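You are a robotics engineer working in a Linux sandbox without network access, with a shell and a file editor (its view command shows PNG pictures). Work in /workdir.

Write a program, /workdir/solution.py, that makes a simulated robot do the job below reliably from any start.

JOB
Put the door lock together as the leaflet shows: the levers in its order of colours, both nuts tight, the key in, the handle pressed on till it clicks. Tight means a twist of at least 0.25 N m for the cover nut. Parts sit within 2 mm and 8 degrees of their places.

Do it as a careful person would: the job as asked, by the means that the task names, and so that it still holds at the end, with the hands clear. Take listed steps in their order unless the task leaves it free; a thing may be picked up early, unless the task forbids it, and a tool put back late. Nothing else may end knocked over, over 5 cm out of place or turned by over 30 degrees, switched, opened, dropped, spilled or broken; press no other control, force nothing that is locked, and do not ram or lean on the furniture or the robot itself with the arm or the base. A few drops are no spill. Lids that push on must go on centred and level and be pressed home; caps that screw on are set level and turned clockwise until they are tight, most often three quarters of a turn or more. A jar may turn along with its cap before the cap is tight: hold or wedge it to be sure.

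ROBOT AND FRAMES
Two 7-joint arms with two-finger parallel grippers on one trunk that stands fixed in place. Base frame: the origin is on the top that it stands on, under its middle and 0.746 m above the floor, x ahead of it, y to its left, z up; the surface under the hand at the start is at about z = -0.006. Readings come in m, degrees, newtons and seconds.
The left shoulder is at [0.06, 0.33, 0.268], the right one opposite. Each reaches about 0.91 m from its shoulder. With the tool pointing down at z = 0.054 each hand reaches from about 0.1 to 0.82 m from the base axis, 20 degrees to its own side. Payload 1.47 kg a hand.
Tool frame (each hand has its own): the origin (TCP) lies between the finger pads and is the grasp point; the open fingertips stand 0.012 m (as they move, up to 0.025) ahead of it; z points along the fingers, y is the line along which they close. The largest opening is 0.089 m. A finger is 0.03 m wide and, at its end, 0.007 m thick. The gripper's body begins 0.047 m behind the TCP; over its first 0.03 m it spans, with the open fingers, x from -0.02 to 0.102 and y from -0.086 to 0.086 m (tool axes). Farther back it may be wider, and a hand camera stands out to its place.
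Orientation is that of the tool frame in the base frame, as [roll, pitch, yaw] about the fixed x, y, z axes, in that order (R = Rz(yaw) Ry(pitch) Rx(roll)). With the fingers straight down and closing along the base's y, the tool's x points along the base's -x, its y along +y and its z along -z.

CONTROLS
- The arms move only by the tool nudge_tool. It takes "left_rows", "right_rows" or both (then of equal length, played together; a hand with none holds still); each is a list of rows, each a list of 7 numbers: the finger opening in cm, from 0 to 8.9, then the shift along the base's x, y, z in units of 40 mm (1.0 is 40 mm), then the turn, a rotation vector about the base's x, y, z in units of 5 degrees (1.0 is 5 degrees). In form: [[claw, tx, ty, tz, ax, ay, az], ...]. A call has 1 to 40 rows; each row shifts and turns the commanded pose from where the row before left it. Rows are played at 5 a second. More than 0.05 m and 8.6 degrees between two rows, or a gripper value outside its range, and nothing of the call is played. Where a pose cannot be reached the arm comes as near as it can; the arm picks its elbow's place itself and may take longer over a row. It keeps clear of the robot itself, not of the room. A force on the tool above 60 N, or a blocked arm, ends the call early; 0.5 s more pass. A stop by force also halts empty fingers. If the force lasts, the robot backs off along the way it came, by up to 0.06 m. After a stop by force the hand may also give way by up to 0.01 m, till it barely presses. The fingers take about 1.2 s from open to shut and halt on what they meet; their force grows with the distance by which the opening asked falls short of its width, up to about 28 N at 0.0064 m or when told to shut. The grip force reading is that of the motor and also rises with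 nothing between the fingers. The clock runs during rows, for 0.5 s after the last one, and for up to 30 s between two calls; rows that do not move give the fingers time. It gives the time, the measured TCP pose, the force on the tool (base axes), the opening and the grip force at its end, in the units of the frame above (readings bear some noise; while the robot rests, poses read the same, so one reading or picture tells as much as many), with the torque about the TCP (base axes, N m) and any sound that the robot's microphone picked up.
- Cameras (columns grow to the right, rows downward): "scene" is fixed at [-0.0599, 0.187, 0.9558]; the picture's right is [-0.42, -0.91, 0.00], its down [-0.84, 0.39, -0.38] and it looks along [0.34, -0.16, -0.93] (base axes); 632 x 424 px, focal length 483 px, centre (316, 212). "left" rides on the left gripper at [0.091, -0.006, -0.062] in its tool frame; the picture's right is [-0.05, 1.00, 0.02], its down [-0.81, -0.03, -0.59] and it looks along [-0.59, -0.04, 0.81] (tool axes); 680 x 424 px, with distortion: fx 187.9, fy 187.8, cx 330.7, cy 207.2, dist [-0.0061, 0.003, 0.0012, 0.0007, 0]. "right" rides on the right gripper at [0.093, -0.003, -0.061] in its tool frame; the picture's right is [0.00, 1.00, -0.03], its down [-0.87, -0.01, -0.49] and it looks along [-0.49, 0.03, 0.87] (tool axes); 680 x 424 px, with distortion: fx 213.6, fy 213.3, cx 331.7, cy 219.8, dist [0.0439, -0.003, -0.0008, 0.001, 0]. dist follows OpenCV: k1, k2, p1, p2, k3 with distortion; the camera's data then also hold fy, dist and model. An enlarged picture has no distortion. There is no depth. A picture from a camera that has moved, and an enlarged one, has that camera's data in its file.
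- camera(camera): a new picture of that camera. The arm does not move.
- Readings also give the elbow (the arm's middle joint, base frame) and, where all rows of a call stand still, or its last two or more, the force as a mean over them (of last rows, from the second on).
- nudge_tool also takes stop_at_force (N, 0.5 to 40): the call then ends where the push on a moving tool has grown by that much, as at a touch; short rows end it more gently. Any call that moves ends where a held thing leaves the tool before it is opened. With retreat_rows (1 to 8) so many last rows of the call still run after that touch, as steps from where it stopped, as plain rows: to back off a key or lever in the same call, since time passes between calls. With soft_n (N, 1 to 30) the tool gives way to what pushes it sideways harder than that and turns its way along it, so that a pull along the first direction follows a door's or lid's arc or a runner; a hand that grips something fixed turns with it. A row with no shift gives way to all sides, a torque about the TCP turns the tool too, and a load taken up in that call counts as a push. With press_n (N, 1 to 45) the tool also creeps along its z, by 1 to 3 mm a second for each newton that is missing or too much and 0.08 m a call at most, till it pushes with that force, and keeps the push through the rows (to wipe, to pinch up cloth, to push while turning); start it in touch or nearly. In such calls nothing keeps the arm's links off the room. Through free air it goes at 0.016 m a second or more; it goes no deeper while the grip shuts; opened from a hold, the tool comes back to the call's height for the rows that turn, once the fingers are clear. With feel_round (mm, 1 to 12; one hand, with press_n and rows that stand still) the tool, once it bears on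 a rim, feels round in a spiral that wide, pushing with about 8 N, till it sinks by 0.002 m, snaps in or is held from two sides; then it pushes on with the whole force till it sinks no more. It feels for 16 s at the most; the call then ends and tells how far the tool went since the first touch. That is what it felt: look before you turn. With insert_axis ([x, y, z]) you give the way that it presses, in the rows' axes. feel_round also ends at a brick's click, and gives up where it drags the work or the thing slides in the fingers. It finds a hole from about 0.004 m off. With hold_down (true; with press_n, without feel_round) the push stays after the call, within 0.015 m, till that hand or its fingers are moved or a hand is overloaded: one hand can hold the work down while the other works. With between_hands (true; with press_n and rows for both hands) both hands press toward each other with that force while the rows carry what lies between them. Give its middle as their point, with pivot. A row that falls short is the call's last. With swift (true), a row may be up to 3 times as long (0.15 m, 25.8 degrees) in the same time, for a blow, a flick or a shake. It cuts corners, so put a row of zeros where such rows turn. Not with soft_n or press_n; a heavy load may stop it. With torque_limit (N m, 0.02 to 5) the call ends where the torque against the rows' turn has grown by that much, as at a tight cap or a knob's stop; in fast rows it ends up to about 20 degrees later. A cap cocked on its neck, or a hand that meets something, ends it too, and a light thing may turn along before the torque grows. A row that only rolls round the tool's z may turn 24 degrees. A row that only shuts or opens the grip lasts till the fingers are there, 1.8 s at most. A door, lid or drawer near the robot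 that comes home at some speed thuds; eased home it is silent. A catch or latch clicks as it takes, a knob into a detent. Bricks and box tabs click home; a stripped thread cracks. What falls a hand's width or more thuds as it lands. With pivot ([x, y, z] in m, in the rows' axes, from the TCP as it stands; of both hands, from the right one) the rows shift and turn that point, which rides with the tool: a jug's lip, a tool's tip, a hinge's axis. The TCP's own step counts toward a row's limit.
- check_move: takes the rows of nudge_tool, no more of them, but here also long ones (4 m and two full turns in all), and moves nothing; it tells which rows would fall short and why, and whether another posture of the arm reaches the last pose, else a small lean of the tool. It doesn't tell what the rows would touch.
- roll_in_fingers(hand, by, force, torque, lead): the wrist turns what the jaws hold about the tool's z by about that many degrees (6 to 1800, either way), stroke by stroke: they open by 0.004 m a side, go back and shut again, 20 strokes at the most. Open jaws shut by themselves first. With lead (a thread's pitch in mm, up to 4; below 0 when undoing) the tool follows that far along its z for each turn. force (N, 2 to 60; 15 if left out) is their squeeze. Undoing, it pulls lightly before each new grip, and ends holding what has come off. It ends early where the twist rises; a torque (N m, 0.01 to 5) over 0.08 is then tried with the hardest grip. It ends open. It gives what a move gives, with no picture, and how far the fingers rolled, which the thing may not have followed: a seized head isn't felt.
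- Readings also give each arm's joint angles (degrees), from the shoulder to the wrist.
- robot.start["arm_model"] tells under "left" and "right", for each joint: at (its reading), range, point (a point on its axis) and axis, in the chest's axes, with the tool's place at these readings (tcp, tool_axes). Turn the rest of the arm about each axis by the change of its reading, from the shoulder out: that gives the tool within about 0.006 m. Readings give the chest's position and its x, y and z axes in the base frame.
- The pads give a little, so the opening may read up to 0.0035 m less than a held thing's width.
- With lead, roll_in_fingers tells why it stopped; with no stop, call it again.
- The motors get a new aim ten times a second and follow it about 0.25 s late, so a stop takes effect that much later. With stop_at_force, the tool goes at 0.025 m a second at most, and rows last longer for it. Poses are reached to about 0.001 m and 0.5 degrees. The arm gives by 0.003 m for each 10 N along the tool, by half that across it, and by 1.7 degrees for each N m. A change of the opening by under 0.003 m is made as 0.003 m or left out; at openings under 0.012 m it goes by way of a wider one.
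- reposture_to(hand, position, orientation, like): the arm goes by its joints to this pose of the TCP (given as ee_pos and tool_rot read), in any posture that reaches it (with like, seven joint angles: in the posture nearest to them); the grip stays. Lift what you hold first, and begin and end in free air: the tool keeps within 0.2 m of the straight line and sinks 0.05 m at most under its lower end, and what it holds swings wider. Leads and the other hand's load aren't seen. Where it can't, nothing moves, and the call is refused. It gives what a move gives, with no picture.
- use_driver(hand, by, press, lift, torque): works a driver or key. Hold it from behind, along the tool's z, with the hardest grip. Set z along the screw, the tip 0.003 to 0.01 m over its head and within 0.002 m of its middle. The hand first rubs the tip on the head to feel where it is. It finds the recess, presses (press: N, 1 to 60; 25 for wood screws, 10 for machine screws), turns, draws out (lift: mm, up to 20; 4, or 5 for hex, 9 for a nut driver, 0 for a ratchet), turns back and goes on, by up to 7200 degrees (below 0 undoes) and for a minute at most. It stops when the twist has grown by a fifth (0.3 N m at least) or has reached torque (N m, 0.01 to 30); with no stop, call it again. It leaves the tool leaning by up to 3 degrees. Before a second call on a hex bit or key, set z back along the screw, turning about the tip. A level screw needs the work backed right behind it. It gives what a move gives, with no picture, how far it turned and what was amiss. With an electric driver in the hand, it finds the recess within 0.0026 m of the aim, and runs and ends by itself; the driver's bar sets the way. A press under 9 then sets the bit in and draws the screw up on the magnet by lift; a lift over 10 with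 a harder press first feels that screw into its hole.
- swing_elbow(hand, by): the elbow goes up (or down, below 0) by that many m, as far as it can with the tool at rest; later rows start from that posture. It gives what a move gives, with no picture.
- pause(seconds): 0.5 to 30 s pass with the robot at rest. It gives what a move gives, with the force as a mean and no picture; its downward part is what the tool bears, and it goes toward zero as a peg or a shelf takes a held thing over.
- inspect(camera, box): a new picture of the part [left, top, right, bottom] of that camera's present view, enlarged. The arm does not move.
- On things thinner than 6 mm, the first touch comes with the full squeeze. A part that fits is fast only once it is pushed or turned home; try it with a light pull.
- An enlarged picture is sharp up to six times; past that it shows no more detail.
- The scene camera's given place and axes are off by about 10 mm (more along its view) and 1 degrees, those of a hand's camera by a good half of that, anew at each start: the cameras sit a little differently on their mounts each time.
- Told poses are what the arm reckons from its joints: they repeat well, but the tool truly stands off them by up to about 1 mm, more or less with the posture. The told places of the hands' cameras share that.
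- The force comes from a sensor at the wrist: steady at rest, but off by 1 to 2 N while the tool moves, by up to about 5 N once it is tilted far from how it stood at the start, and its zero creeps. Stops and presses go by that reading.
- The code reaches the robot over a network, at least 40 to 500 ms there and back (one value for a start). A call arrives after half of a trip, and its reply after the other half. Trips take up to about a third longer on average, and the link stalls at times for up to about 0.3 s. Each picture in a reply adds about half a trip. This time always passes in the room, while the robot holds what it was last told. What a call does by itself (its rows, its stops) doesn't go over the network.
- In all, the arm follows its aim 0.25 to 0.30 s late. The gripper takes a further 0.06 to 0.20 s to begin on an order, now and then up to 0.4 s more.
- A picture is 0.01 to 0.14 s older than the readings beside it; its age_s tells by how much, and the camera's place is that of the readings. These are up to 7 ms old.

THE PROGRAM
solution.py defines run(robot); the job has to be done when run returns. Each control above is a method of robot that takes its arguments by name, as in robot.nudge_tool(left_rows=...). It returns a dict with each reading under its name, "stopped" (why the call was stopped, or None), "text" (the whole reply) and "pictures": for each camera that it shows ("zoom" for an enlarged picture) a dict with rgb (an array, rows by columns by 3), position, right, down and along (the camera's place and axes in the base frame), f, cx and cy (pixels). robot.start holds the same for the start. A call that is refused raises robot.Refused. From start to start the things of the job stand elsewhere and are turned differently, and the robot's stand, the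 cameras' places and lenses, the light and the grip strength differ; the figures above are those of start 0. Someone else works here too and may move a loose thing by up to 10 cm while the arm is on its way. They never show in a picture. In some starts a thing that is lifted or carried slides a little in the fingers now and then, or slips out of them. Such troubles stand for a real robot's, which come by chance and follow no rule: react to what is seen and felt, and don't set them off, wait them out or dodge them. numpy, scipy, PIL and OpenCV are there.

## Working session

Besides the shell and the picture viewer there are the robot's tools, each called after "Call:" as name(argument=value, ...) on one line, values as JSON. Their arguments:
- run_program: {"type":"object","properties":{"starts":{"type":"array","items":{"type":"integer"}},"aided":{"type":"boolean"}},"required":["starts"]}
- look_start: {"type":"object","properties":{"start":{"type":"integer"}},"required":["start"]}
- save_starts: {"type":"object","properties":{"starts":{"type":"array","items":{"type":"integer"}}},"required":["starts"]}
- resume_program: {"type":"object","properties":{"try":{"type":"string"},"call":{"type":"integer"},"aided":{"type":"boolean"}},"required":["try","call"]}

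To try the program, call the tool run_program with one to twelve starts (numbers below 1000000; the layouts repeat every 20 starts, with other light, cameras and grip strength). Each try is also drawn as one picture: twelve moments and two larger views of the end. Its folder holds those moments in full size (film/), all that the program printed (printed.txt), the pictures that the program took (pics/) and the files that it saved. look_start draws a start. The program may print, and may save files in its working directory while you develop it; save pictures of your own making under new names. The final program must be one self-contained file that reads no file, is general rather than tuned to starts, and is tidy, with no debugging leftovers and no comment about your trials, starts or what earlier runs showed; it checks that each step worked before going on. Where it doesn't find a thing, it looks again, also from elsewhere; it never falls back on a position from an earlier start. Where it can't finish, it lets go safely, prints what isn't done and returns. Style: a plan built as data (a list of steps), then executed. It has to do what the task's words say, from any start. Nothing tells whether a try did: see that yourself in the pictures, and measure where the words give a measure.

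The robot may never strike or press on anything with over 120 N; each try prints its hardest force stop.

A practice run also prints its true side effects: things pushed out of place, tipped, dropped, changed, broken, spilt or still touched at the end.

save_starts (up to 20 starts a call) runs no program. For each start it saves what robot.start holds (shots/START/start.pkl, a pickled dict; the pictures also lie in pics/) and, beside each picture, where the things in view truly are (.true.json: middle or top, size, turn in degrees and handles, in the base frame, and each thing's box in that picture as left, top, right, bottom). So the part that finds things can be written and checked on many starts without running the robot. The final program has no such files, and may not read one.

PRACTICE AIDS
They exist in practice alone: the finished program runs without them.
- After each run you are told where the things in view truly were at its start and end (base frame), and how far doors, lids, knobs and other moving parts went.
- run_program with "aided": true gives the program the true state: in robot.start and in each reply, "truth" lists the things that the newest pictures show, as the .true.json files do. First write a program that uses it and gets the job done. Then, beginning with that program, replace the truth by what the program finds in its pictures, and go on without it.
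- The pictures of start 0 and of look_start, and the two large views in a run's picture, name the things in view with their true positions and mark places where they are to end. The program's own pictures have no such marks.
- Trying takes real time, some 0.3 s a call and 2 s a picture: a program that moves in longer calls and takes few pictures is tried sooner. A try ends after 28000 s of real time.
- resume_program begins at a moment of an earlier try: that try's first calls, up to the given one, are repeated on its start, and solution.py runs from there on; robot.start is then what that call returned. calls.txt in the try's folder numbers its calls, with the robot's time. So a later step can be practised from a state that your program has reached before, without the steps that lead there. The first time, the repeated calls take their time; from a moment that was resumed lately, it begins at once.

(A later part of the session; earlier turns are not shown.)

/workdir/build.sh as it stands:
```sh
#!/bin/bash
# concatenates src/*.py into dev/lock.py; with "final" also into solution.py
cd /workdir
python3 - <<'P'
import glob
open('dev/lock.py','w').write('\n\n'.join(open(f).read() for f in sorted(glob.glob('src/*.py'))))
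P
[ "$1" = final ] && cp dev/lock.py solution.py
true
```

```bash
cd /workdir && cat src/60_parts.py src/65_bench.py
```

```text
# ---------------------------------------------------------------- the parts, their grips and their seats

LEVER_HUES = {"red": 355, "yellow": 45, "green": 120, "blue": 222}
LEVERS = [f"{which} lever" for which in ("first", "second", "third", "fourth")]
LEVER_LABEL = np.array([(x, y, LEVER_THICKNESS) for x in range(11, 22, 2) for y in range(-4, 7, 2)])
FACES = {"z": pose(), "-z": DOWN, "x": rotation(1, -90), "-x": rotation(1, 90), "y": rotation(0, 90),
         "-y": rotation(0, -90)}


@dataclass
class Grip:
    """The point between the fingertips and the tool's heading, in a part's frame, and the width that is held.

    A tool that leans, toward its camera if by more than zero, has the fingers' lower corners beside that point.
    A grip has a cost if it keeps the camera from seeing what matters.
    """
    frame: np.ndarray
    width: float
    lean: float = 0.0
    beside: float = 0.0
    cost: float = 0.0

    @property
    def slant(self):
        """How much lower the fingers' ends are at those corners than at the part."""
        return max(self.beside - 2, 0) * np.tan(np.radians(abs(self.lean)))

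    @property
    def sunk(self):
        """How far the corners are below the point, which only a tall part has room for."""
        return np.clip(self.frame[2, 3] - 10, 0, self.slant)

    @property
    def tool(self):
        side = np.sign(self.lean)
        leaning = pose(self.beside * side, 0, 4 - self.sunk) @ rotation(1, self.lean) @ pose(-11.85 * side, 0, -4)
        return self.frame @ leaning @ DOWN @ pose(z=-fingertip(self.width))


def grips(point, width, *headings, cost=0.0):
    return [Grip(pose(*point, heading), width, cost=cost) for heading in headings]


def resized(T, size):
    return pose(*T[:3, 3] * (size - 1)) @ T


@dataclass(eq=False)
class Part:
    """A thing on the table.

    seat: its place in the case's frame; entry: the height in that frame at which it may first touch on its way in;
    period: the turn after which it looks the same, 0 if it is round; rest: its height over the table at the start;
    faces: its axes that may point up after a fall; berth: middle and radius of the area on the stand where it waits;
    socketed: it stands in a hole there; flat: the fingertips feel for what it lies on; drop: how far over its seat
    the fingers run out of room; mate: the part that it goes onto; wobble: how far it may lean; play: how far from
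    its seat it may seem to be when it has been set in; weight: the most that it weighs, in N.
    """
    name: str
    shape: Shape
    seat: np.ndarray = field(default_factory=pose)
    entry: float = RIM
    grips: list = ()
    period: float = 360
    rest: float = 0.0
    faces: str = "z -z"
    berth: tuple = None
    socketed: bool = False
    flat: bool = False
    drop: float = 0.0
    mate: str = None
    coiled: bool = False
    wobble: float = 0.4
    play: float = 2.0
    weight: float = 5.0
    colour: str = None
    place: np.ndarray = None
    fitted: np.ndarray = None
    lost: bool = True
    handled: bool = False
    tried: tuple = ()

    def scaled(self, size):
        return replace(self, shape=self.shape.scaled(size), seat=resized(self.seat, size), entry=self.entry * size,
                       grips=[replace(g, frame=resized(g.frame, size), width=g.width * size) for g in self.grips],
                       rest=self.rest * size, berth=self.berth and tuple(size * np.array(self.berth)))

    @property
    def small(self):
        """Whether it can stand on the table wherever another part has lain."""
        return not self.rest and norm(self.shape.edges[:, :2]).max() < 30

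    def height_over(self, grip):
        return self.shape.edges[:, 2].max() - grip.frame[2, 3]

    def alike(self, T):
        """The poses in which it looks as it does in T."""
        return [T @ pose(yaw=yaw) for yaw in range(0, 360, self.period or 15)]

    def nearest(self, T, like):
        """Of the poses that look like T, the one that is turned most like another."""
        return min(self.alike(T), key=lambda option: abs(yaw_of(inv(option) @ like)))

    def colour_fits(self, T, views):
        """Whether its label, if it has one, shows the right colour at this pose."""
        label = apply(T, LEVER_LABEL)
        return self.colour in (None, colour_of(max(views, key=lambda view: view.merit(label).sum()).colours(label)))

    def seated(self, T):
        """Whether a pose in the case's frame is its seat."""
        off = inv(self.nearest(self.seat, T)) @ T
        turn = max(tilt_of(off), abs(yaw_of(off)) if self.period else 0)
        return norm(apply(off, self.shape.middle) - self.shape.middle) < self.play and turn < 2.2 * self.play


def list_parts(size):
    parts = [
        Part("case", draw_case(), wobble=0.1),
        Part("stand", draw_stand(), wobble=0.1),
        Part("cover", draw_cover(), pose(z=RIM), 39.5,
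             grips((4, -5.8, 3.8), 15.13, 0, 180) + grips((7.7, -3, 3.8), 32.63, 90, -90), rest=15.5),
        Part("latch bolt", draw_latch(), pose(56.4, 31.0, FLOOR), RIM, grips((14.8, -1.5, 10.5), 29.63, 90, -90),
             faces="z -z y -y"),
        Part("dead bolt", draw_dead_bolt(), pose(52.2, -11.65, FLOOR), RIM, grips((16.75, 0, 6), 33.5, 90, -90),
             faces="z -z y -y"),
        *(Part(name, draw_lever(), pose(*PIVOT, 6.2 + layer * LEVER_THICKNESS), RIM, grips((41, 0, 0.2), 24.9, 0, 180),
               rest=15, faces="z", flat=True) for layer, name in enumerate(LEVERS)),
        Part("rose", draw_rose(), pose(*HUB, LID), 59.4, grips((0, 0, 1.2), 40.6, 0), 0, flat=True, mate="spindle"),
        Part("follower", draw_follower(), pose(*HUB, FLOOR), RIM,
             grips((0, 0, 16), 18.3, 0, 180) + grips((0, 0, 20), 18.3, *range(30, 360, 60)), faces="z -z x -x"),
        *(Part(f"{which} nut", draw_nut(), pose(*stud, LID + THREAD), 39.5, grips((0, 0, 12), 22.9, 0), 0,
               faces="z -z x", play=3) for which, stud in zip(("first", "second"), STUDS)),
        Part("spacer", draw_spacer(), pose(*PIVOT, 17.2), RIM, grips((0, 0, 0.6), 15.56, 0), 0, faces="z", flat=True),
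        Part("handle", draw_handle(), pose(*HUB, 35.4), 59.4,
             grips((-12, 0, 31), 17.8, 0) + grips((-12, 0, 31), 17.8, 180, cost=25), rest=STAND_TOP,
             faces="y -y", berth=(15, 30, 40), mate="spindle", wobble=1.5, play=7, weight=1.2),
        Part("spring", draw_spring(), pose(41.7, 26.1, 14.1), 28, grips((0, 0, -2.6), 27.4, 90), 180, rest=26.3,
             faces="z", berth=(50, -16, 38), drop=10, coiled=True, play=7),
        Part("key", draw_key(), pose(*KEYWAY, FLOOR), LID, grips((0, 0, 52), 4.6, 90, -90), rest=2.9, faces="x -x",
             berth=(-14.75, -18.35, 5), socketed=True, mate="cover", wobble=2, play=3, weight=0.25),
        Part("spindle", draw_spindle(), pose(*HUB, FLOOR), LID, grips((0, 0, 43), 7.68, 0), 90, rest=2.9, faces="x",
             berth=(-67.7, -18.3, 5), socketed=True, mate="follower", wobble=2, play=3, weight=0.25),
    ]
    return {part.name: part.scaled(size) for part in parts}


def colour_of(pixels):
    """The lever colour that the pixels show, if any."""
    if len(pixels):
        hue, saturation, _ = cv2.cvtColor(np.float32([[np.median(pixels, axis=0)]]), cv2.COLOR_RGB2HSV)[0, 0]
        if saturation > 0.08:
            return min(LEVER_HUES, key=lambda colour: abs(wrap(hue - LEVER_HUES[colour])))
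    return None
# ---------------------------------------------------------------- finding things on the bench

SURVEY_X, SURVEY_HEIGHT = 330.0, 400.0
GLIMPSED, FOUND, CONFIRMED = 0.3, 0.42, 0.5
LEDGES = 0, 8, 16, 24, 32
STRAY = 320.0


class Defeat(Exception):
    """The job cannot be finished."""


def overhead(x, y, z, yaws=range(0, 360, 30)):
    """Camera poses that look straight down; at yaw 0 the hand is on the camera's left."""
    return [pose(x, y, z, yaw + 180) @ DOWN for yaw in yaws]


def around(point, reach):
    return np.array([(*corner, 0) for corner in rectangle(-reach, reach, -reach, reach)]) + point


class Bench:
    """The two arms, and what is known of the things on the table."""

    def __init__(self, robot):
        self.room, self.size, self.parts, self.views = Room(), 1.0, list_parts(1.0), []
        readings = dict(robot.start)
        left, right = self.arms = [Arm(robot, hand, readings, self.room) for hand in HANDS]
        left.other, right.other = right, left
        centres, radii, _ = arm_spheres(right.hand, right.joints)
        self.room.right = min(self.room.right, (centres[:, 1] - radii).min())

    @property
    def case(self):
        return self.parts["case"]

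    @property
    def stand(self):
        return self.parts["stand"]

    @property
    def loose(self):
        return [part for part in self.parts.values() if not part.lost and part.fitted is None]

    @property
    def vacancies(self):
        """Where parts that are in the lock by now have lain on the table."""
        return [pose(*part.tried[0][:2, 3], self.room.table) for part in self.parts.values()
                if part.fitted is not None and part.tried and not part.rest]

    def assembly(self, but=None):
        """The case with what is in it so far, in the case's frame."""
        return sum((part.shape.moved(part.fitted).weighted(0.5) for part in self.parts.values()
                    if part.fitted is not None and part is not but), self.case.shape)

    def surroundings(self, but=None):
        """All things other than one."""
        shapes = [part.shape.moved(part.place) for part in self.loose if part not in (but, self.case)]
        return sum(shapes, self.assembly(but).moved(self.case.place))

    def look_of(self, part):
        return self.assembly() if part is self.case else part.shape

    def berth(self, part):
        return self.stand.place @ pose(*part.berth[:2], part.rest)

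    def expected(self, part):
        """Where a part was last, or should wait; None if it may lie anywhere."""
        if part.place is not None:
            return apply(part.place, part.shape.middle)[:2]
        return self.berth(part)[:2, 3] if part.berth else None

    def berthed(self, part):
        """Whether a part waits in its place on the stand."""
        if not part.berth or part.place is None or self.stand.place is None:
            return False
        off = inv(self.berth(part)) @ part.place
        return norm(off[:2, 3]) < part.berth[2] + 3 and abs(off[2, 3]) < 6 and tilt_of(off) < 15

    def over_case(self, part):
        edges = self.case.shape.edges[:, :2]
        return box_distance(apply(inv(self.case.place) @ part.place, part.shape.middle)[:2], edges.min(0), edges.max(0)) < 0

    def accept(self, part):
        """Counts a part as fitted if it lies in its seat; tells whether it does."""
        if part.fitted is None and part.seated(inv(self.case.place) @ part.place):
            part.fitted = inv(self.case.place) @ part.place
        return part.fitted is not None

    def note(self, part, place):
        if part is self.stand:
            for other in list(filter(self.berthed, self.parts.values())):
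                other.place = place @ inv(part.place) @ other.place
        part.place, part.lost = place, False

    def visit(self, cameras):
        """Brings the hand that gets there most easily to one of the camera poses."""
        options = [(*self.room.best_posture(arm.hand, camera @ inv(arm.mount)), arm)
                   for camera in cameras for arm in self.arms if arm.part is None]
        options = [(cost + norm(q - arm.joints) / 300, q, arm) for cost, q, arm in options if cost < np.inf]
        for _, q, arm in sorted(options, key=lambda option: option[0])[:4]:
            with contextlib.suppress(Setback):
                arm.travel(q)
                arm.grip(WIDE_OPEN)
                arm.calibrate()
                return arm
        raise Setback("no camera gets to where it should look")

    def hover(self, point, height):
        """Brings a camera over a point, or else part of the way there from the case."""
        for x, y in np.linspace(point[:2], self.case.place[:2, 3], 5)[:3]:
            with contextlib.suppress(Setback):
                return self.visit(overhead(x, y, self.room.table + height))
        raise Setback("no camera gets to where it should look")

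    def sweep(self, x, y, yaws):
        """Pictures of a strip across the table, if a camera gets over it."""
        with contextlib.suppress(Setback):
            arm = self.visit(overhead(x, y, SURVEY_HEIGHT, yaws))
            for across, along in itertools.product(((-340, 20), (-20, 340)), ((-300, -50), (-70, 180))):
                tile = [(*corner, SURVEY_HEIGHT) for corner in rectangle(*across, *along)]
                self.views.append(arm.look(apply(arm.tool @ arm.mount, tile), 1.0))

    def close_chart(self, point, reach, cell):
        """A chart of the table round a point, from fresh pictures."""
        point = np.r_[point[:2], self.room.table + 20]
        arm = self.hover(point, 300)
        views = [arm.look(around(corner, 0.6 * reach), 1.0) for corner in around(point, reach / 2)]
        return Chart(views, point - reach, point + reach, cell)

    def may_lie(self, part, points):
        """Which points a part may lie at: not far off, not on its twin, nor on other things unless it was handled."""
        sheet, *corners = self.room.blocks["leaflet"]
        free = (self.room.distance(points) > -60) & (box_distance(apply(inv(sheet), points), *corners) > 3)
        if self.expected(part) is not None:
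            free &= norm(points[..., :2] - self.expected(part)) < STRAY
        for other in self.parts.values():
            twin = not part.colour and np.array_equal(other.shape.edges, part.shape.edges)
            if other is not part and not other.lost and (twin or other.fitted is None and not part.handled):
                place = other.place if other.fitted is None else self.case.place @ other.fitted
                edges = other.shape.edges[:, :2]
                free &= box_distance(apply(inv(place), points)[..., :2], edges.min(0), edges.max(0)) > 2
        return free

    def sightings(self, part, chart):
        """What looks like a part on a chart, the likeliest first. One that was handled may have fallen anyhow."""
        table, found = self.room.table, []
        if part.berth and not self.stand.lost:
            berth = self.berth(part)
            found += chart.candidates(part.shape, berth[2, 3], yaw_of(berth) + np.array([-45, 45]), 8,
                                      lambda points: norm(points - berth[:3, 3]) < part.berth[2])
        rests = [(pose(), height) for height in {0, part.rest} if not part.berth]
        if part.handled:
            rests = [(FACES[face], ledge - apply(FACES[face], part.shape.surface())[:, 2].min())
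                     for face, ledge in itertools.product(part.faces.split(), LEDGES)]
        for face, height in rests:
            yaws = 0, 360 if tilt_of(face) else part.period
            found += [replace(f, pose=f.pose @ face) for f in chart.candidates(
                self.look_of(part).moved(face), table + height, yaws, 6, lambda points: self.may_lie(part, points))]
        return sorted((f for f in found if f.score > GLIMPSED and part.colour_fits(f.pose, chart.views)),
                      key=lambda f: -f.score)

    def find(self, part, chart):
        for found in self.sightings(part, chart)[:1]:
            if found.score > FOUND:
                self.note(part, found.pose)

    def confirm(self, part, guess):
        """Measures a part from three places close over it; tells whether it is there."""
        shape = self.look_of(part)
        arm = self.hover(apply(guess, shape.middle), 235)
        views = []
        for tool in [arm.aim @ pose(*shift) for shift in disc(32, n=3)]:
            arm.move(tool)
            views.append(arm.look(apply(guess, shape.sample(200)), 1.3))
        found = match(shape, guess, views, (3, 3, 2, part.wobble, part.wobble, 4), (3, 3, 4 * part.handled, 0, 0, 0))
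        if part.handled:
            askew = match(shape, found.pose, views, (3, 3, 4, 6, 6, 4), (0, 0, 7, 14, 14, 0))
            found = askew if askew.score > found.score + 0.06 else found
        if found.score > CONFIRMED and part.colour_fits(found.pose, views):
            self.note(part, found.pose)
        return not part.lost

    def seek(self, part):
        """Looks for a lost part, round where it is expected or else all over the bench."""
        last, tried = self.expected(part), []
        if last is None:
            spots = [(x, self.case.place[1, 3] + y) for y in (-130, 130, 400, -400) for x in (440, 190)]
        else:
            spots = [last, *disc(130, *last, 5)]
        for spot in spots:
            with contextlib.suppress(Setback):
                limit = len(tried) + 3
                for found in self.sightings(part, self.close_chart(spot, 180, 1.0)):
                    points = apply(found.pose, part.shape.sample(10))
                    if len(tried) < limit and all(norm(points - other).max() > 10 for other in tried):
                        tried.append(points)
                        if self.confirm(part, found.pose):
                            self.fence()
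                            return
            part.handled = bool(part.grips)
        raise Defeat(f"the {part.name} is nowhere to be found")

    def fence(self):
        """Keeps the arms from whatever stands to the left of this job's things, and from the wall to their right."""
        left = max(apply(part.place, part.shape.middle)[1] for part in self.parts.values() if not part.lost)
        sheet, low, high = UNSEEN_LEAFLET
        self.room.blocks["other leaflet"] = sheet, low, (-left - 70, *high[1:])
        self.room.blocks["other job"] = pose(), (130, left + 70, -50), (700, 1200, self.room.table + CLUTTER)


def find_case(bench):
    """Finds the case; seen from several heights, it tells the parts' size and the table's height."""
    room, shape = bench.room, draw_case()
    shift = len(bench.views)
    for y, yaw in ((250, 180), (20, 0), (-190, 0)):
        bench.sweep(SURVEY_X - shift, y - 2 * shift, [yaw])
    chart = Chart(bench.views, (10, -800), (640, 540), 2.5)
    rough = chart.candidates(shape, room.table, height_slack=6, stretch=0.03)[0]
    if rough.score < GLIMPSED:
        raise Setback("the case is not to be found")
    x, y, room.table = rough.pose[:3, 3]
    room.right = min(room.right, y - 100)
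    lows = [pose(x, y, room.table + 85, yaw) @ pose(-15) @ DOWN for yaw in range(0, 360, 30)]
    cost, q, arm, low = min(((*room.best_posture(arm.hand, pose(z=120) @ low, low), arm, low)
                             for arm in bench.arms for low in lows), key=lambda option: option[0])
    if cost == np.inf:
        raise Setback("the case is out of reach")
    arm.travel(q)
    arm.calibrate()
    found, eyes, rays = rough, [], []
    for height in (120, 80, 40, 0):
        arm.move(pose(z=height) @ low)
        view = arm.look(apply(rough.pose, shape.sample(200)))
        for reach in (6, 3):
            found = match(shape.scaled(rough.size), found.pose, [view], (4, 4, 4, 0.5, 0.5, 2), (8, 8, 8, 0, 0, 0),
                          reach=reach, sure=0.6)
        if found.score < CONFIRMED:
            raise Setback("the case is not where it was seen")
        eyes.append(view.camera[:3, 3])
        rays.append(found.pose[:3, 3] - eyes[-1])
    spread = rays - np.mean(rays, axis=0)
    stretch = -np.sum(spread * eyes) / np.sum(spread ** 2)
    if (eyes + stretch * np.array(rays)).std(0).max() > 1.5:
        raise Setback("the case moved while it was measured")
    x, y, room.table = eyes[-1] + stretch * rays[-1]
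    bench.size = stretch * rough.size
    bench.parts = list_parts(bench.size)
    bench.note(bench.case, pose(x, y, room.table, yaw_of(found.pose)))
    arm.rise()
    if y < -100:
        bench.sweep(SURVEY_X, room.right + 60, [0])


def find_leaflet(bench, y):
    """Looks for the leaflet from in front of it; gives the arm that looks, and the sheet's pose and size."""
    arm = bench.visit([pose(320, y, 380, -90) @ rotation(0, 48) @ DOWN @ pose(yaw=roll)
                       for roll in (0, 30, 150, 180, 210, 330)])
    views = [arm.look(apply(arm.tool @ arm.mount, around((x, 0, 400), 200)), 1.0) for x in (-160, 160)]
    chart, room, fits = Chart(bench.views + views, (400, y - 400), (760, y + 400), 2.5), bench.room, []
    for size in np.arange(0.8, 1.2, 0.02):
        sheet = draw_leaflet().scaled(size)
        for guess in chart.search(Shape(sheet.edges[sheet.edges[:, 2] < 175 * size]), room.table, (-120, -60), 2):
            found = fit(sheet, guess, views, (4, 4, 1, 0.3, 0.3, 2), 8, 0.01)
            fits.append(replace(found, size=size * found.size))
    best = max(fits, key=lambda found: found.score * min(found.seen, 500))
    if best.score < 0.62:
        raise Setback("the leaflet is not to be found")
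    sheet = best.pose @ LEAFLET_SLOPE
    room.blocks["leaflet"] = sheet, best.size * np.array([-222, 0, -300]), best.size * np.array([222, 322, 0])
    room.back = apply(sheet, (0, 322 * best.size, 0))[0] + 20
    return arm, sheet, best.size


def read_leaflet(bench):
    """Reads the order of the levers' colours from the leaflet's panels, from as many places as it takes."""
    order = [None] * len(LEVERS)
    for shift in (0, 60, -60, 150, -150):
        with contextlib.suppress(Setback):
            arm, sheet, size = find_leaflet(bench, bench.case.place[1, 3] + shift)
            for k, label in enumerate(LEAFLET_LABELS):
                patch = apply(sheet, size * np.vstack([around((*label, 0), reach) for reach in (0.5, 1, 1.5, 2, 2.5)]))
                order[k] = colour_of(arm.look(patch).colours(patch)) or order[k]
            if set(order) == set(LEVER_HUES):
                for name, colour in zip(LEVERS, order):
                    bench.parts[name].colour = colour
                return
    raise Defeat("the leaflet's colours cannot be read")


def find_parts(bench):
    y = bench.case.place[1, 3]
    chart = Chart(bench.views, (10, y - 520), (640, y + 520))
    for part in bench.parts.values():
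        if part.lost and not part.berth:
            bench.find(part, chart)
    bench.fence()
    bench.room.right = min(bench.room.right, bench.surroundings().edges[:, 1].min() - 130)
    if bench.stand.lost:
        bench.seek(bench.stand)
    chart = bench.close_chart(apply(bench.stand.place, (0, 10, 0)), 125, 0.7)
    for part in bench.parts.values():
        if part is bench.stand or part.berth:
            bench.find(part, chart)
        if part.lost:
            bench.seek(part)
```

```bash
cd /workdir && cat src/70_steps.py
```

```text
# ---------------------------------------------------------------- choosing a grip

LEAN_COSTS = {(0, 0): 0, (-20, 2): 10, (15, 2): 12, (-45, 2): 14, (28, 2): 18, (30, 19): 26}
WRIST_COSTS = {1: 0, -1: 16}
DETOUR_COST = 40


def leeway(tool, gap, points):
    """How near the hand comes to the points."""
    points = apply(inv(tool), points)
    points[:, 1] = np.abs(points[:, 1])
    near = points[box_distance(points, (-20, 0, -100), (102, gap / 2 + 42, 25)) < 20]
    return min(box_distance(near, *corners).min(initial=20) for corners in hand_boxes(gap))


def approach(bench, arm, part, place, grip, wrist=1):
    """The cheapest way for an arm to hold a part at a place: cost, the part's pose, and the posture over it.

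    The fingers should have room, the camera should see part and case, and what has been tried should be varied.
    """
    things = bench.surroundings(part)
    points, options = things.surface(), []
    room = leeway(grip.tool, grip.width + 8, part.shape.surface()) if grip.sunk else np.inf
    case = apply(pose(z=-30) @ bench.case.place, bench.case.shape.sample(100))
    for T in part.alike(place):
        low = T @ grip.tool
        high = pose(z=bench.room.table + HOVER + 5 - T[2, 3]) @ low
        cost, q = bench.room.best_posture(arm.hand, high, low, wrist)
        if cost < np.inf:
            cost += 3 * np.exp(-min(leeway(low, grip.width + 5, points), room) / 2)
            eye = (low @ arm.mount)[:3, 3]
            cost += 10 * things.hides(apply(T, part.shape.sample(20)), eye, 20).mean()
            cost += 250 * max(part.shape.moved(T).hides(case, eye).mean() - 0.8, 0)
            cost += sum(10 * (low[:3, 1] @ tool[:3, 1]) ** 2 for tool in part.tried if norm((low - tool)[:3, 3]) < 30)
        options.append((cost, T, q))
    return min(options, key=lambda option: option[0])


def onward(bench, arm, part, grip, wrist):
    """The cheapest way on for a held part: to its seat, or else to a vacant place where it can be gripped anew."""
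    cost, place, q = approach(bench, arm, part, pose(z=part.drop) @ bench.case.place @ part.seat, grip, wrist)
    if grip.sunk and leeway(place @ grip.tool, grip.width + 5, bench.surroundings(part).surface()) < 1:
        cost = np.inf
    options = [(cost, place, q, False)]
    if cost > DETOUR_COST and part.small:
        for vacant, yaw in itertools.product(bench.vacancies, range(0, part.period or 1, 90)):
            cost, place, q = approach(bench, arm, part, vacant @ pose(yaw=yaw), grip, wrist)
            options.append((cost + DETOUR_COST, place, q, True))
    return min(options, key=lambda option: option[0])


def choose(bench, part):
    """The arm and the grip that suit both where the part lies and where it goes; the tool leans only if it must."""
    best = (np.inf,)
    for wrist, (lean, beside), arm, upright in itertools.product(WRIST_COSTS, LEAN_COSTS, bench.arms, part.grips):
        grip = replace(upright, lean=lean, beside=beside)
        penalty = WRIST_COSTS[wrist] + LEAN_COSTS[lean, beside] + grip.cost
        if penalty < best[0] and part.height_over(grip) + grip.sunk - grip.slant > 2.3:
            cost, place, q = approach(bench, arm, part, part.place, grip, wrist)
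            if penalty + cost < best[0]:
                cost += penalty + onward(bench, arm, part, grip, q[5])[0]
                best = min(best, (cost, arm, grip, place, q), key=lambda option: option[0])
    if best[0] == np.inf:
        raise Defeat(f"no hand can bring the {part.name} to its seat")
    return best[1:]


# ---------------------------------------------------------------- measuring from close by

def measure(arm, name, shape, guess, slack, spread, **options):
    view = arm.look(apply(guess, shape.sample(200)), 1.25)
    found = match(shape, guess, [view], slack, spread, **options)
    if found.score < FOUND:
        raise Setback(f"the {name} is not where it should be")
    return found.pose


def screens(bench, arm, part, place):
    """What may hide a part at a place from an arm's camera, in the part's frame."""
    shape = bench.surroundings(part)
    if arm.part:
        shape += arm.part.shape.moved(arm.tool @ arm.held)
    return shape.weighted(0).moved(inv(place))


def measure_loose(bench, arm, part, spread=6):
    """Looks where a thing lies; if it is not there, it counts as lost."""
    shape = Shape(bench.look_of(part).edges, part.shape.solids) + screens(bench, arm, part, part.place)
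    slack = 2.5, 2.5, 0.05 if part.coiled else 0.7, part.wobble, part.wobble, 2.5
    turn = np.degrees(spread / norm(shape.sample(50) - shape.middle).max()) if part.period else 0
    part.lost = True
    bench.note(part, measure(arm, part.name, shape, part.place, slack, (spread, spread, 0, 0, 0, min(turn, 12)),
                             sure=0.72 if part.grips else 0.5))


def measure_waiting(bench, arm, part, spread):
    """Looks where a part is to be taken from. One in a socket of the stand can only lean and turn there."""
    if bench.berthed(part):
        measure_loose(bench, arm, bench.stand)
        if part.socketed:
            foot = pose(*bench.berth(part)[:3, 3])
            part.place[:3, 3], part.lost = foot[:3, 3], True
            shape = part.shape + screens(bench, arm, part, part.place)
            bench.note(part, measure(arm, part.name, shape, part.place, (0.6, 0.6, 0.4, 3, 3, 4), (0, 0, 0, 5, 5, 8),
                                     frame=foot))
            return
    measure_loose(bench, arm, part, spread)


def measure_held(bench, arm):
    """Looks how the part sits in the fingers. A spring's coils may show anywhere along it, so they don't tell that."""
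    part, frame = arm.part, arm.hold.frame
    if not arm.holding:
        raise Setback(f"the {part.name} is not in the fingers")
    view = arm.look(apply(arm.tool @ arm.held, part.shape.sample(200)), 1.3)
    guess, slack = view.tool @ arm.held, (1.5, 3 if part.coiled else 0.3, 0.5, 0.5, 1.5, 1.0)
    shape = part.shape + bench.surroundings(part).weighted(0).moved(inv(guess))
    found = match(shape, guess, [view], slack, (4, 0, 0, 0, 8, 6), guess @ frame, 3)
    if found.score < FOUND:
        put_back(arm)
        raise Setback(f"the {part.name} sits askew in the fingers")
    offset = inv(guess @ frame) @ found.pose @ frame
    offset[1, 3] *= not part.coiled
    arm.held = arm.held @ frame @ offset @ inv(frame)


def measure_fitted(bench, arm, part, guess, slack=(1.5, 1.5, 0.3), spread=(0,) * 6):
    """Looks how a part sits in the case; its pose is in the case's frame."""
    guess = bench.case.place @ guess
    shape = part.shape + screens(bench, arm, part, guess)
    return inv(bench.case.place) @ measure(arm, part.name, shape, guess, (*slack, part.wobble, part.wobble, 3), spread)


# ---------------------------------------------------------------- handling the parts

def lift(arm, tare):
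    """Lifts the held part clear, unless something that it is caught in comes up with it."""
    part, start = arm.part, arm.aim
    arm.move(pose(z=45) @ start, step=8)
    if arm.weigh() - tare > part.weight + 0.8:
        arm.creep(start, 5, 3)
        release(arm)
        raise Setback(f"the {part.name} is caught")
    arm.rise()


def release(arm):
    """Opens the fingers and draws them back; the part counts as lost until it has been seen again."""
    part = arm.part
    part.place, part.lost, arm.part = arm.tool @ arm.held, True, None
    arm.grip(min(max(arm.hold.width, arm.gap) + 5, WIDE_OPEN))
    arm.rise()


def put_back(arm):
    """Sets the held part down in the place that is kept for it."""
    posture, tool = arm.source
    arm.rise()
    arm.travel(posture)
    if not arm.creep(pose(z=12) @ tool, 5, 5):
        arm.creep(pose(z=-1) @ tool, 3)
    release(arm)


def pick(bench, part):
    arm, grip, part.place, q = choose(bench, part)
    arm.travel(q)
    arm.calibrate()
    measure_waiting(bench, arm, part, 6)
    points = (bench.surroundings(part) + part.shape.moved(part.place)).surface()
    arm.grip(max(grip.width + np.arange(5, 12, 2),
                 key=lambda gap: gap / 5 + min(leeway(part.place @ grip.tool, gap, points), 3)))
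    top, part.tried = part.height_over(grip), (*part.tried, part.place @ grip.tool)
    if arm.creep(part.place @ pose(z=top + 15) @ grip.tool, 6, 5):
        raise Setback(f"the hand met something over the {part.name}")
    measure_waiting(bench, arm, part, 3)
    tool, tare, part.handled = part.place @ grip.tool, arm.weigh(), True
    if not arm.creep(part.place @ pose(z=top + 3) @ grip.tool, 5, 4):
        if part.flat and tilt_of(part.place) < 3 and not bench.over_case(part):
            arm.creep(pose(z=-3) @ tool, 3, 0.6)
        else:
            arm.creep(tool, 5, 3)
    tool, shortfall = skirting(tool), (arm.tool - tool)[2, 3]
    if shortfall > 2.5:
        part.lost = len(part.tried) > 1
        raise Setback(f"the fingers met something beside the {part.name}")
    arm.grip(grip.width - 3 if part.coiled else 0)
    arm.part, arm.hold, arm.held = part, grip, inv(pose(z=shortfall) @ tool) @ part.place
    if not arm.holding or arm.gap > grip.width + 3:
        release(arm)
        raise Setback(f"the fingers missed the {part.name}")
    if part.socketed and bench.berthed(part):
        arm.move(pose(z=1.5) @ part.nearest(bench.berth(part), part.place) @ inv(arm.held), turn=3)
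    arm.source = q, arm.aim
    lift(arm, tare)
    measure_held(bench, arm)
    return arm


def entrance(bench, arm, part, seat):
    """The pose in which a part starts on its way in, by the case and by the part that it goes onto."""
    measure_loose(bench, arm, bench.case)
    T = pose(z=part.entry - seat[2, 3]) @ seat
    if part.mate:
        mate = bench.parts[part.mate]
        mate.fitted = measure_fitted(bench, arm, mate, mate.fitted)
        T = mate.fitted @ inv(mate.nearest(mate.seat, mate.fitted)) @ T
    return bench.case.place @ pose(*T[:2, 3], part.entry, yaw_of(T))


def offer(bench, arm, part):
    """Brings the held part just over its entry; gives its seat in the case's frame."""
    cost, place, q, detour = onward(bench, arm, part, arm.hold, arm.joints[5])
    if detour:
        arm.source = q, place @ inv(arm.held)
    if detour or cost == np.inf:
        put_back(arm)
        raise Setback(f"the {part.name} has to be gripped anew")
    seat = inv(pose(z=part.drop) @ bench.case.place) @ place
    arm.travel(q)
    for height in (15, 3):
        measure_held(bench, arm)
        arm.move(pose(z=height) @ entrance(bench, arm, part, seat) @ inv(arm.held))
    return seat


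def lead_in(bench, arm, part, seat):
    """Lowers the held part into its seat, feeling round for it if it bears on a rim."""
    def height():
        return (inv(bench.case.place @ seat) @ arm.tool @ arm.held)[2, 3] - part.drop

    arm.clicked = arm.other.clicked = False
    tare = arm.weigh()
    if arm.lower(height() + 2) and height() > 3.5:
        measure_held(bench, arm)
        if tilt_of(arm.tool @ arm.held) < 2.5:
            arm.press(5, feel_round=3)
            measure_held(bench, arm)
        if height() > 3:
            arm.lift_off()
            lift(arm, tare - part.weight)
            raise Setback(f"the {part.name} does not go in")
    if not arm.holding:
        raise Setback(f"the {part.name} is not in the fingers")


def square_up(bench, arm, seat):
    """Turns the held part, and what it is keyed to, to the heading of its seat."""
    place = arm.aim @ arm.held
    turn = yaw_of(inv(place) @ bench.case.place @ seat)
    if abs(turn) > 1.5:
        arm.move(pose(z=0.5) @ place @ pose(yaw=turn) @ inv(arm.held), turn=2)


def let_go(bench, arm, part, seat):
    """Opens the fingers, and looks whether the part stays in its seat."""
    release(arm)
    try:
        part.fitted = seat
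        measure_loose(bench, arm, bench.case)
        bench.note(part, bench.case.place @ measure_fitted(bench, arm, part, seat, spread=(3, 3, 0, 0, 0, 8)))
    finally:
        part.fitted, bench.case.lost = None, False
    if not bench.accept(part):
        raise Setback(f"the {part.name} does not sit right")


def set_in(bench, part):
    """Brings a part to its seat, from wherever it is by now."""
    arm = next((arm for arm in bench.arms if arm.part is part), None)
    for thing in (bench.case, bench.stand, part):
        if thing.lost:
            bench.seek(thing)
    if arm or not bench.accept(part):
        arm = arm or pick(bench, part)
        seat = offer(bench, arm, part)
        lead_in(bench, arm, part, seat)
        if part.mate and part.period:
            square_up(bench, arm, seat)
        let_go(bench, arm, part, seat)


def touch(bench, part, pushes):
    """Brings shut fingertips down on a part in the lock; the nearer arm is the stiffer. Gives arm and seated pose."""
    set_in(bench, part)
    place, options = bench.case.place @ part.seat, []
    for arm, push in itertools.product(bench.arms, pushes):
        cost, T, q = approach(bench, arm, part, place, push)
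        options.append((cost + (norm(place[:3, 3] - SHOULDER[arm.hand]) / 250) ** 2, q, arm, T @ push.tool))
    cost, q, arm, tool = min(options, key=lambda option: option[0])
    if cost == np.inf:
        raise Defeat(f"no hand gets to the {part.name}")
    tool = inv(bench.case.place) @ tool
    arm.travel(q)
    arm.calibrate()
    arm.grip(40)
    arm.move(pose(z=25) @ bench.case.place @ tool)
    measure_loose(bench, arm, bench.case)
    arm.grip(0)
    arm.move(pose(z=12) @ bench.case.place @ tool)
    if not arm.lower(16, 3):
        part.fitted, part.lost = None, True
        raise Setback(f"the {part.name} is not under the fingers")
    return arm, bench.case.place @ tool


def tuck_in(bench, spring):
    """Pushes the spring down into its pocket, where the fingers that brought it have no room."""
    arm, home = touch(bench, spring, grips((0, 0, SPRING_RADIUS * bench.size), 0, 90))
    for force in (6, 12):
        if arm.tool[2, 3] > home[2, 3] + 0.8:
            arm.press(force, 8)
    seated = arm.tool[2, 3] < home[2, 3] + 2
    arm.rise()
    spring.fitted, spring.lost = spring.seat if seated else None, not seated
    if not seated:
        raise Setback("the spring does not go down")


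def press_home(bench, handle):
    """Presses the handle down over the spindle till it clicks."""
    arm, _ = touch(bench, handle, grips((0, 0, HANDLE_TOP * bench.size), 0, 0, 180))
    for force in (15, 30, 45):
        arm.press(force, 15)
        if arm.clicked or arm.other.clicked:
            break
    arm.rise()
    if not (arm.clicked or arm.other.clicked):
        raise Setback("the handle does not click")
```

```bash
cd /workdir && cat src/75_nuts.py src/80_plan.py dev/full.py dev/hooks.py dev/sum.sh dev/lg.sh
```

```text
# ---------------------------------------------------------------- tightening a nut with both hands

TIGHT = 0.25
STROKE = 90


@dataclass
class Stance:
    """An arm at work: its tool's pose, the posture from which it comes in, and the room that it takes."""
    arm: Arm
    tool: np.ndarray
    outside: np.ndarray
    strain: float
    spheres: tuple


def stances(bench, arm, tools, roll=0):
    """The stances for those of the tool poses that the arm can get to and roll in, easiest first."""
    found = []
    for tool in tools:
        strain, outside = bench.room.best_posture(arm.hand, pose(z=50) @ tool @ pose(z=-25), tool)
        if strain < np.inf:
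            sweep = nearest_posture(arm.hand, tool, outside) + np.outer(np.arange(0, roll + 1, 30) - roll / 2, np.eye(7)[6])
            centres, radii, links = arm_spheres(arm.hand, sweep)
            spheres = centres[:, links < 8].reshape(-1, 3), np.tile(radii[links < 8], len(sweep))
            found.append(Stance(arm, tool, outside, strain + bench.room.strain(arm.hand, sweep).mean(), spheres))
    return sorted(found, key=lambda stance: stance.strain)


def pressing_tools(bench, nut):
    """Poses in which shut fingers, leaning away from the nut, hover over a corner of the cover."""
    points = bench.surroundings().surface()
    points = points[points[:, 2] > bench.room.table + LID + 3]
    body = list(itertools.product((-20, 102), (-45, 45), (-47, -100)))
    for corner in np.array(rectangle(-58, 58, -36, 36)):
        away = corner - nut.seat[:2, 3]
        for swing, lean, roll in itertools.product((-60, -30, 0, 30, 60), (20, 35, 50), range(0, 360, 30)):
            tool = (bench.case.place @ pose(*corner, LID + 16, np.degrees(np.arctan2(away[1], away[0])) + swing)
                    @ rotation(1, lean) @ DOWN @ pose(z=-fingertip(0), yaw=roll))
            if norm(away) > 60 and apply(tool, body)[:, 2].min() > bench.room.table + 42:
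                if leeway(pose(z=-12) @ tool, 0, points) > 10:
                    yield tool


def choose_stances(bench, nut):
    """The stances of the arm that turns the nut and of the one that keeps the lock from turning."""
    home = bench.case.place @ pose(z=-THREAD) @ nut.seat
    turning, pressing = [T @ nut.grips[0].tool for T in nut.alike(home)], list(pressing_tools(bench, nut))
    options = []
    for arm in bench.arms:
        for turner, holder in itertools.product(stances(bench, arm, turning, STROKE), stances(bench, arm.other, pressing)):
            gap = sphere_gap(*turner.spheres, *holder.spheres)
            if gap > 12:
                options.append((turner.strain + holder.strain + 30 * np.exp(-gap / 20), turner, holder))
    for _, turner, holder in sorted(options, key=lambda option: option[0])[:30]:
        hand = holder.arm.hand
        if route(bench.room, hand, HOME[hand], holder.outside, BARE_HAND, turner.spheres):
            return turner, holder
    raise Setback(f"there is no room for both hands at the {nut.name}")


@contextlib.contextmanager
def taking(stance):
    """The arm comes to its stance, and leaves it by the way it came whatever happens there."""
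    arm = stance.arm
    arm.go(stance.outside)
    outside, opening = arm.aim, arm.opening
    try:
        yield
    finally:
        arm.grip(opening)
        arm.lift_off()
        arm.move(outside)


def hold_down(arm, tool):
    """Presses on the cover with shut fingers; the push lasts until that hand moves again."""
    arm.move(pose(z=15) @ tool, tool, step=12)
    if not arm.lower(22, 4, 1.5):
        raise Setback("the cover is not under the fingers")
    arm.press(25, 8, hold_down=True)


def stroke(arm, nut, torque, turn=15.0):
    """Turns the nut by one stroke at most, and goes back open; tells whether the twist rose to the torque."""
    start, opening = arm.aim, arm.opening
    arm.grip(0)
    if arm.gap < nut.grips[0].width - 4:
        raise Setback(f"the {nut.name} is not between the fingers")
    reply = arm.move(start @ pose(yaw=STROKE), turn=turn, torque_limit=torque)
    arm.grip(opening)
    arm.move(start, turn=8 if reply["stopped"] else 15)
    return "torque" in (reply["stopped"] or "")


def nut_height(bench, arm, nut):
    """Looks how far the nut still stands over the cover."""
    measure_loose(bench, arm, bench.case)
    guess = pose(*nut.seat[:2, 3], nut.fitted[2, 3])
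    nut.fitted = measure_fitted(bench, arm, nut, guess, (0.2, 0.2, 2), (0, 0, 3, 0, 0, 0))
    return nut.fitted[2, 3] - LID * bench.size


def run_down(bench, arm, nut, tool):
    """Turns the nut until it bears on the cover, and on until the pads slip. The tool's pose is in the case's frame."""
    snug = False
    for _ in range(12):
        if nut_height(bench, arm, nut) < 1.2 and snug:
            for _ in range(4):
                stroke(arm, nut, 2 * TIGHT, 8)
            if any(stroke(arm, nut, TIGHT) for _ in range(3)):
                return
        arm.move(bench.case.place @ tool @ pose(yaw=-STROKE / 2))
        snug = any(stroke(arm, nut, TIGHT) for _ in range(360 // STROKE))
    raise Setback(f"the {nut.name} does not come tight")


def tighten(bench, nut):
    """One hand holds the lock down while the other turns the nut."""
    set_in(bench, nut)
    turner, holder = choose_stances(bench, nut)
    arm, to_case = turner.arm, inv(bench.case.place)
    arm.other.park()
    arm.other.grip(0)
    arm.calibrate()
    arm.grip(nut.grips[0].width + 10)
    with taking(turner):
        for over in (26, 0):
            nut_height(bench, arm, nut)
            arm.move(pose(z=over) @ bench.case.place @ to_case @ turner.tool, step=12)
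        with taking(holder):
            hold_down(holder.arm, bench.case.place @ to_case @ holder.tool)
            run_down(bench, arm, nut, to_case @ turner.tool)
    measure_loose(bench, arm, bench.case)
# ---------------------------------------------------------------- the plan

@dataclass
class Step:
    text: str
    action: callable
    part: str = None


def stand_clear(bench):
    for arm in sorted(bench.arms, key=lambda arm: -norm(arm.joints - HOME[arm.hand])):
        arm.park()


PLAN = [
    Step("find the case", find_case),
    Step("read the leaflet", read_leaflet),
    Step("find the parts", find_parts),
    Step("put the latch bolt in", set_in, "latch bolt"),
    Step("put the follower in", set_in, "follower"),
    Step("put the spring in", set_in, "spring"),
    Step("tuck the spring down", tuck_in, "spring"),
    Step("put the dead bolt in", set_in, "dead bolt"),
    *(Step(f"put the {lever} in", set_in, lever) for lever in LEVERS),
    Step("put the spacer on", set_in, "spacer"),
    Step("put the cover on", set_in, "cover"),
    Step("put the first nut on", set_in, "first nut"),
    Step("tighten the first nut", tighten, "first nut"),
    Step("put the second nut on", set_in, "second nut"),
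    Step("tighten the second nut", tighten, "second nut"),
    Step("put the key in", set_in, "key"),
    Step("put the spindle in", set_in, "spindle"),
    Step("put the rose on", set_in, "rose"),
    Step("put the handle on", set_in, "handle"),
    Step("press the handle home", press_home, "handle"),
    Step("bring the hands clear", stand_clear),
]
ATTEMPTS = 10


def back_off(bench):
    """Lifts the hands after a setback; a part that has left the fingers counts as lost below them."""
    for arm in bench.arms:
        with contextlib.suppress(Setback):
            if arm.part and not arm.holding:
                release(arm)
            arm.rise()


def persist(bench, step):
    """Does a step, trying afresh after each setback."""
    for _ in range(ATTEMPTS):
        try:
            return step.action(bench, bench.parts[step.part]) if step.part else step.action(bench)
        except Setback as setback:
            print(f"Setback: {setback}.")
            back_off(bench)
    raise Defeat(f"{ATTEMPTS} attempts to {step.text} failed")


def give_up(bench):
    for arm in bench.arms:
        with contextlib.suppress(Setback):
            if arm.part:
                put_back(arm)
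    back_off(bench)
    with contextlib.suppress(Setback):
        stand_clear(bench)


def execute(bench, plan):
    for k, step in enumerate(plan):
        try:
            persist(bench, step)
        except Defeat as defeat:
            give_up(bench)
            print(f"Stopped: {defeat}. Not done: {', '.join(step.text for step in plan[k:])}.")
            return
    print("The lock is together.")


def run(robot):
    execute(Bench(robot), PLAN)
import sys; sys.path.insert(0,'/workdir/dev')
import hooks
import lock as K
hooks.STATE['echo']=False
def run(robot):
    try: K.run(robot)
    finally: hooks.save(truth=robot.start.get('truth'))
"""dev only: logs calls, stores views and checkpoints"""
import pickle,time,os,glob,sys,traceback,numpy as np,cv2
import lock as K
np.set_printoptions(precision=2,suppress=True,linewidth=200)
import builtins
LOG=open('log.txt','a',buffering=1)
def print(*a): builtins.print(*a,file=LOG)
def both(*a): print('PRINT',*a); STATE['echo'] and builtins.print(*a)
K.print=both
VIEWS=[];FITS=[];STATE={'tag':'','verbose':True,'echo':False};CK={}
def pack(v,**k):
    return dict(jpg=cv2.imencode('.jpg',v.rgb[...,::-1],[cv2.IMWRITE_JPEG_QUALITY,96,cv2.IMWRITE_JPEG_SAMPLING_FACTOR,cv2.IMWRITE_JPEG_SAMPLING_FACTOR_444])[1],camera=v.camera,focal=v.focal,centre=v.centre,tool=v.tool,**k)
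_look=K.Arm.look
def look(self,*a,**k):
    v=_look(self,*a,**k); v.n=len(VIEWS)
    VIEWS.append(pack(v,hand=self.hand,gap=self.gap,tag=STATE['tag'],call=N[0],q={h:np.array(self.readings[h+'_joint angles'])*K.JOINT_SIGN[h] for h in K.HANDS},truth=self.readings.get('truth')))
    return v
K.Arm.look=look
_call=K.Arm.call
N=[2]
def call(self,control,**a):
    N[0]+=1
    try: r=_call(self,control,**a)
    except K.Setback as e: print('   #%d REFUSED'%N[0],e); raise
    if control in('inspect','camera'): return r
    ex=[l for l in r['text'].split('\n') if l.strip() and not l.startswith(('left_','right_','chest','time_s','head pan')) and 'allow' not in l]
    o={k:v for k,v in a.items() if not k.endswith('rows') and k not in('hand','position','orientation','like')}
    if STATE['verbose'] or r['stopped']:
        print('   #%d t%.0f %s %s'%(N[0],self.readings['time_s'],self.hand[0],control[:5]),self.tool[:3,3].round(1),'g%.1f'%self.gap,'F',self.reading('ft_force'),*( [self.joints.round(),'cl%.0f'%self.room.clearance(self.hand,self.joints)] if control=='reposture_to' else []),o or '',' '.join(ex).replace(': the force on the tool changed by as much as was asked; the commanded pose now lies on the row\'s line, as far along as the tool got',' TOUCH')[:500])
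    return r
K.Arm.call=call
_move=K.Arm.move
MISS=[]
def move(self,*t,**k):
    r=_move(self,*t,**k)
    if not r['stopped']: MISS.append((N[0],*(self.tool-t[-1])[:3,3],*K.turn_of(self.tool@K.inv(t[-1]))))
    return r
K.Arm.move=move
_follow=K.Arm.follow
def follow(self,st):
    _follow(self,st); MISS.append((-N[0],*(self.tool-self.aim)[:3,3],*K.turn_of(self.tool@K.inv(self.aim))))
K.Arm.follow=follow
_match=K.match
def match(shape,guess,views,*a,**k):
    t=time.process_time(); f=_match(shape,guess,views,*a,**k); fr=sys._getframe(1); L=fr.f_locals
    name=L.get('name') or getattr(L.get('part'),'name','gauge'); M=K.pose(*shape.middle)
    print('      fit%d v%s %s: %.2f seen %.0f'%(len(FITS),getattr(views[-1],'n','?'),name,f.score,f.seen),K.twist_of(K.inv(guess@M)@f.pose@M),'%.1fs'%(time.process_time()-t),'CONFIRM' if len(views)>1 else '')
    FITS.append(dict(name=name,shape=K.Shape(shape.edges.astype(np.float32),shape.solids),guess=guess,views=[getattr(v,'n',None) for v in views],fit=f,args=(a,k)))
    return f
K.match=match
_cand=K.Bench.sightings
def cand(self,*a,**k):
    t=time.process_time(); R=_cand(self,*a,**k)
    print('   cand',a[0].name,' '.join('%.2f(%d,%d,%d y%d t%d)'%(f.score,*f.pose[:3,3],K.yaw_of(f.pose),K.tilt_of(f.pose)) for f in R[:5]),'%.0fs'%(time.process_time()-t))
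    return R
K.Bench.sightings=cand
K.Arm.__getstate__=lambda s:{k:({a:b for a,b in v.items() if a!='pictures'} if k=='readings' else dict(v,rgb=np.zeros((424,680,0))) if k=='lens' else v) for k,v in s.__dict__.items() if k!='robot'}
K.Bench.__getstate__=lambda s:dict(s.__dict__,views=[])
def checkpoint(tag,bench,**k):
    STATE['tag']=tag; CK[tag]=pickle.dumps(dict(bench=bench,N=N[0],**k)); print('== %s call %d cpu %.0f'%(tag,N[0],time.process_time()))
def restore(robot,run,tag):
    D=pickle.loads(pickle.load(open(glob.glob('/workdir/runs/%s*/ck.pkl'%run)[0],'rb'))[tag]); b=D['bench']
    r=dict(robot.pause(seconds=.5)); N[0]=D['N']+1
    for a in b.arms: a.robot,a.readings=robot,r; a.tool=a.told_pose()
    if isinstance(b.room.refused,list): b.room.refused=K.Room().refused
    new=K.list_parts(b.size)
    for n,p in new.items():
        for f in KEEP:
            if hasattr(b.parts[n],f): setattr(p,f,getattr(b.parts[n],f))
    for a in b.arms:
        if a.part: a.part=new[a.part.name]
    b.parts=new
    return D
KEEP=('place','fitted','lost','colour','handled','tried')
def save(**k):
    pickle.dump(CK,open('ck.pkl','wb')); pickle.dump(dict(views=VIEWS,fits=FITS,miss=MISS,**k),open('views.pkl','wb'))
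_persist=K.persist
def persist(bench,step):
    if step.part: checkpoint(step.action.__name__+' '+step.part,bench)
    return _persist(bench,step)
K.persist=persist
def resume(robot,run,tag,skip=0,count=99):
    b=restore(robot,run,tag)['bench']
    k=[s.action.__name__+' '+(s.part or '') for s in K.PLAN].index(tag)
    K.execute(b,K.PLAN[k+skip:k+skip+count]); checkpoint('end',b); return b
_held=K.measure_held
def measure_held(b,arm):
    _held(b,arm); f=arm.hold.frame; print('      held',K.twist_of(K.inv(f)@arm.hold.tool@arm.held@f),'to seat',K.twist_of(K.inv(arm.part.nearest(b.case.place@arm.part.seat,arm.tool@arm.held))@arm.tool@arm.held))
K.measure_held=measure_held
_lead=K.lead_in
def lead_in(b,arm,part,seat):
    _lead(b,arm,part,seat); print('   DEPTH',K.twist_of(K.inv(b.case.place@seat)@arm.tool@arm.held))
K.lead_in=lead_in
_accept=K.Bench.accept
def accept(b,p):
    was=p.fitted is not None; r=_accept(b,p); T=K.inv(b.case.place)@p.place
    if not was and p.handled: print('   FITTED' if r else '   LOOSE',p.name,K.twist_of(K.inv(p.nearest(p.seat,T))@T))
    return r
K.Bench.accept=accept
_choose=K.choose
def choose(b,p):
    r=_choose(b,p); print('   choose',r[0].hand,K.twist_of(r[1].frame).round(),'lean',r[1].lean,'at',K.twist_of(r[2]).round()); return r
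K.choose=choose
#!/bin/bash
# sum.sh RUN: setbacks, sounds, slips per start
for d in /workdir/runs/$1*; do echo "--- $(basename $d)"; awk '/^== /{tag=$0; sub(/ cpu.*/,"",tag)} /Trying|Setback|LOOSE|CONFIRM|together|Stopped|heard|left the tool|feel_round|REFUSED|GAVE/{if(tag!=last){print tag; last=tag}; l=$0; if(l==prev){n++} else {print substr(l,1,'${2:-170}')}; prev=l}' $d/log.txt; done
#!/bin/bash
# short log: without plain moves
cut -c1-${2:-400} /workdir/runs/$1*/log.txt | grep -v -E "(nudge|repos).*\] +$|repos.*cl[0-9]+ +$"
```

```bash
cd /workdir && ./build.sh && cp dev/full.py solution.py && ls runs | tail -5 && df -h /workdir | tail -1
```

```text
043_start34
044_start78
044_start80
044_start88
044_start95
/dev/vda        252G  5.1G   77G   7% /
```

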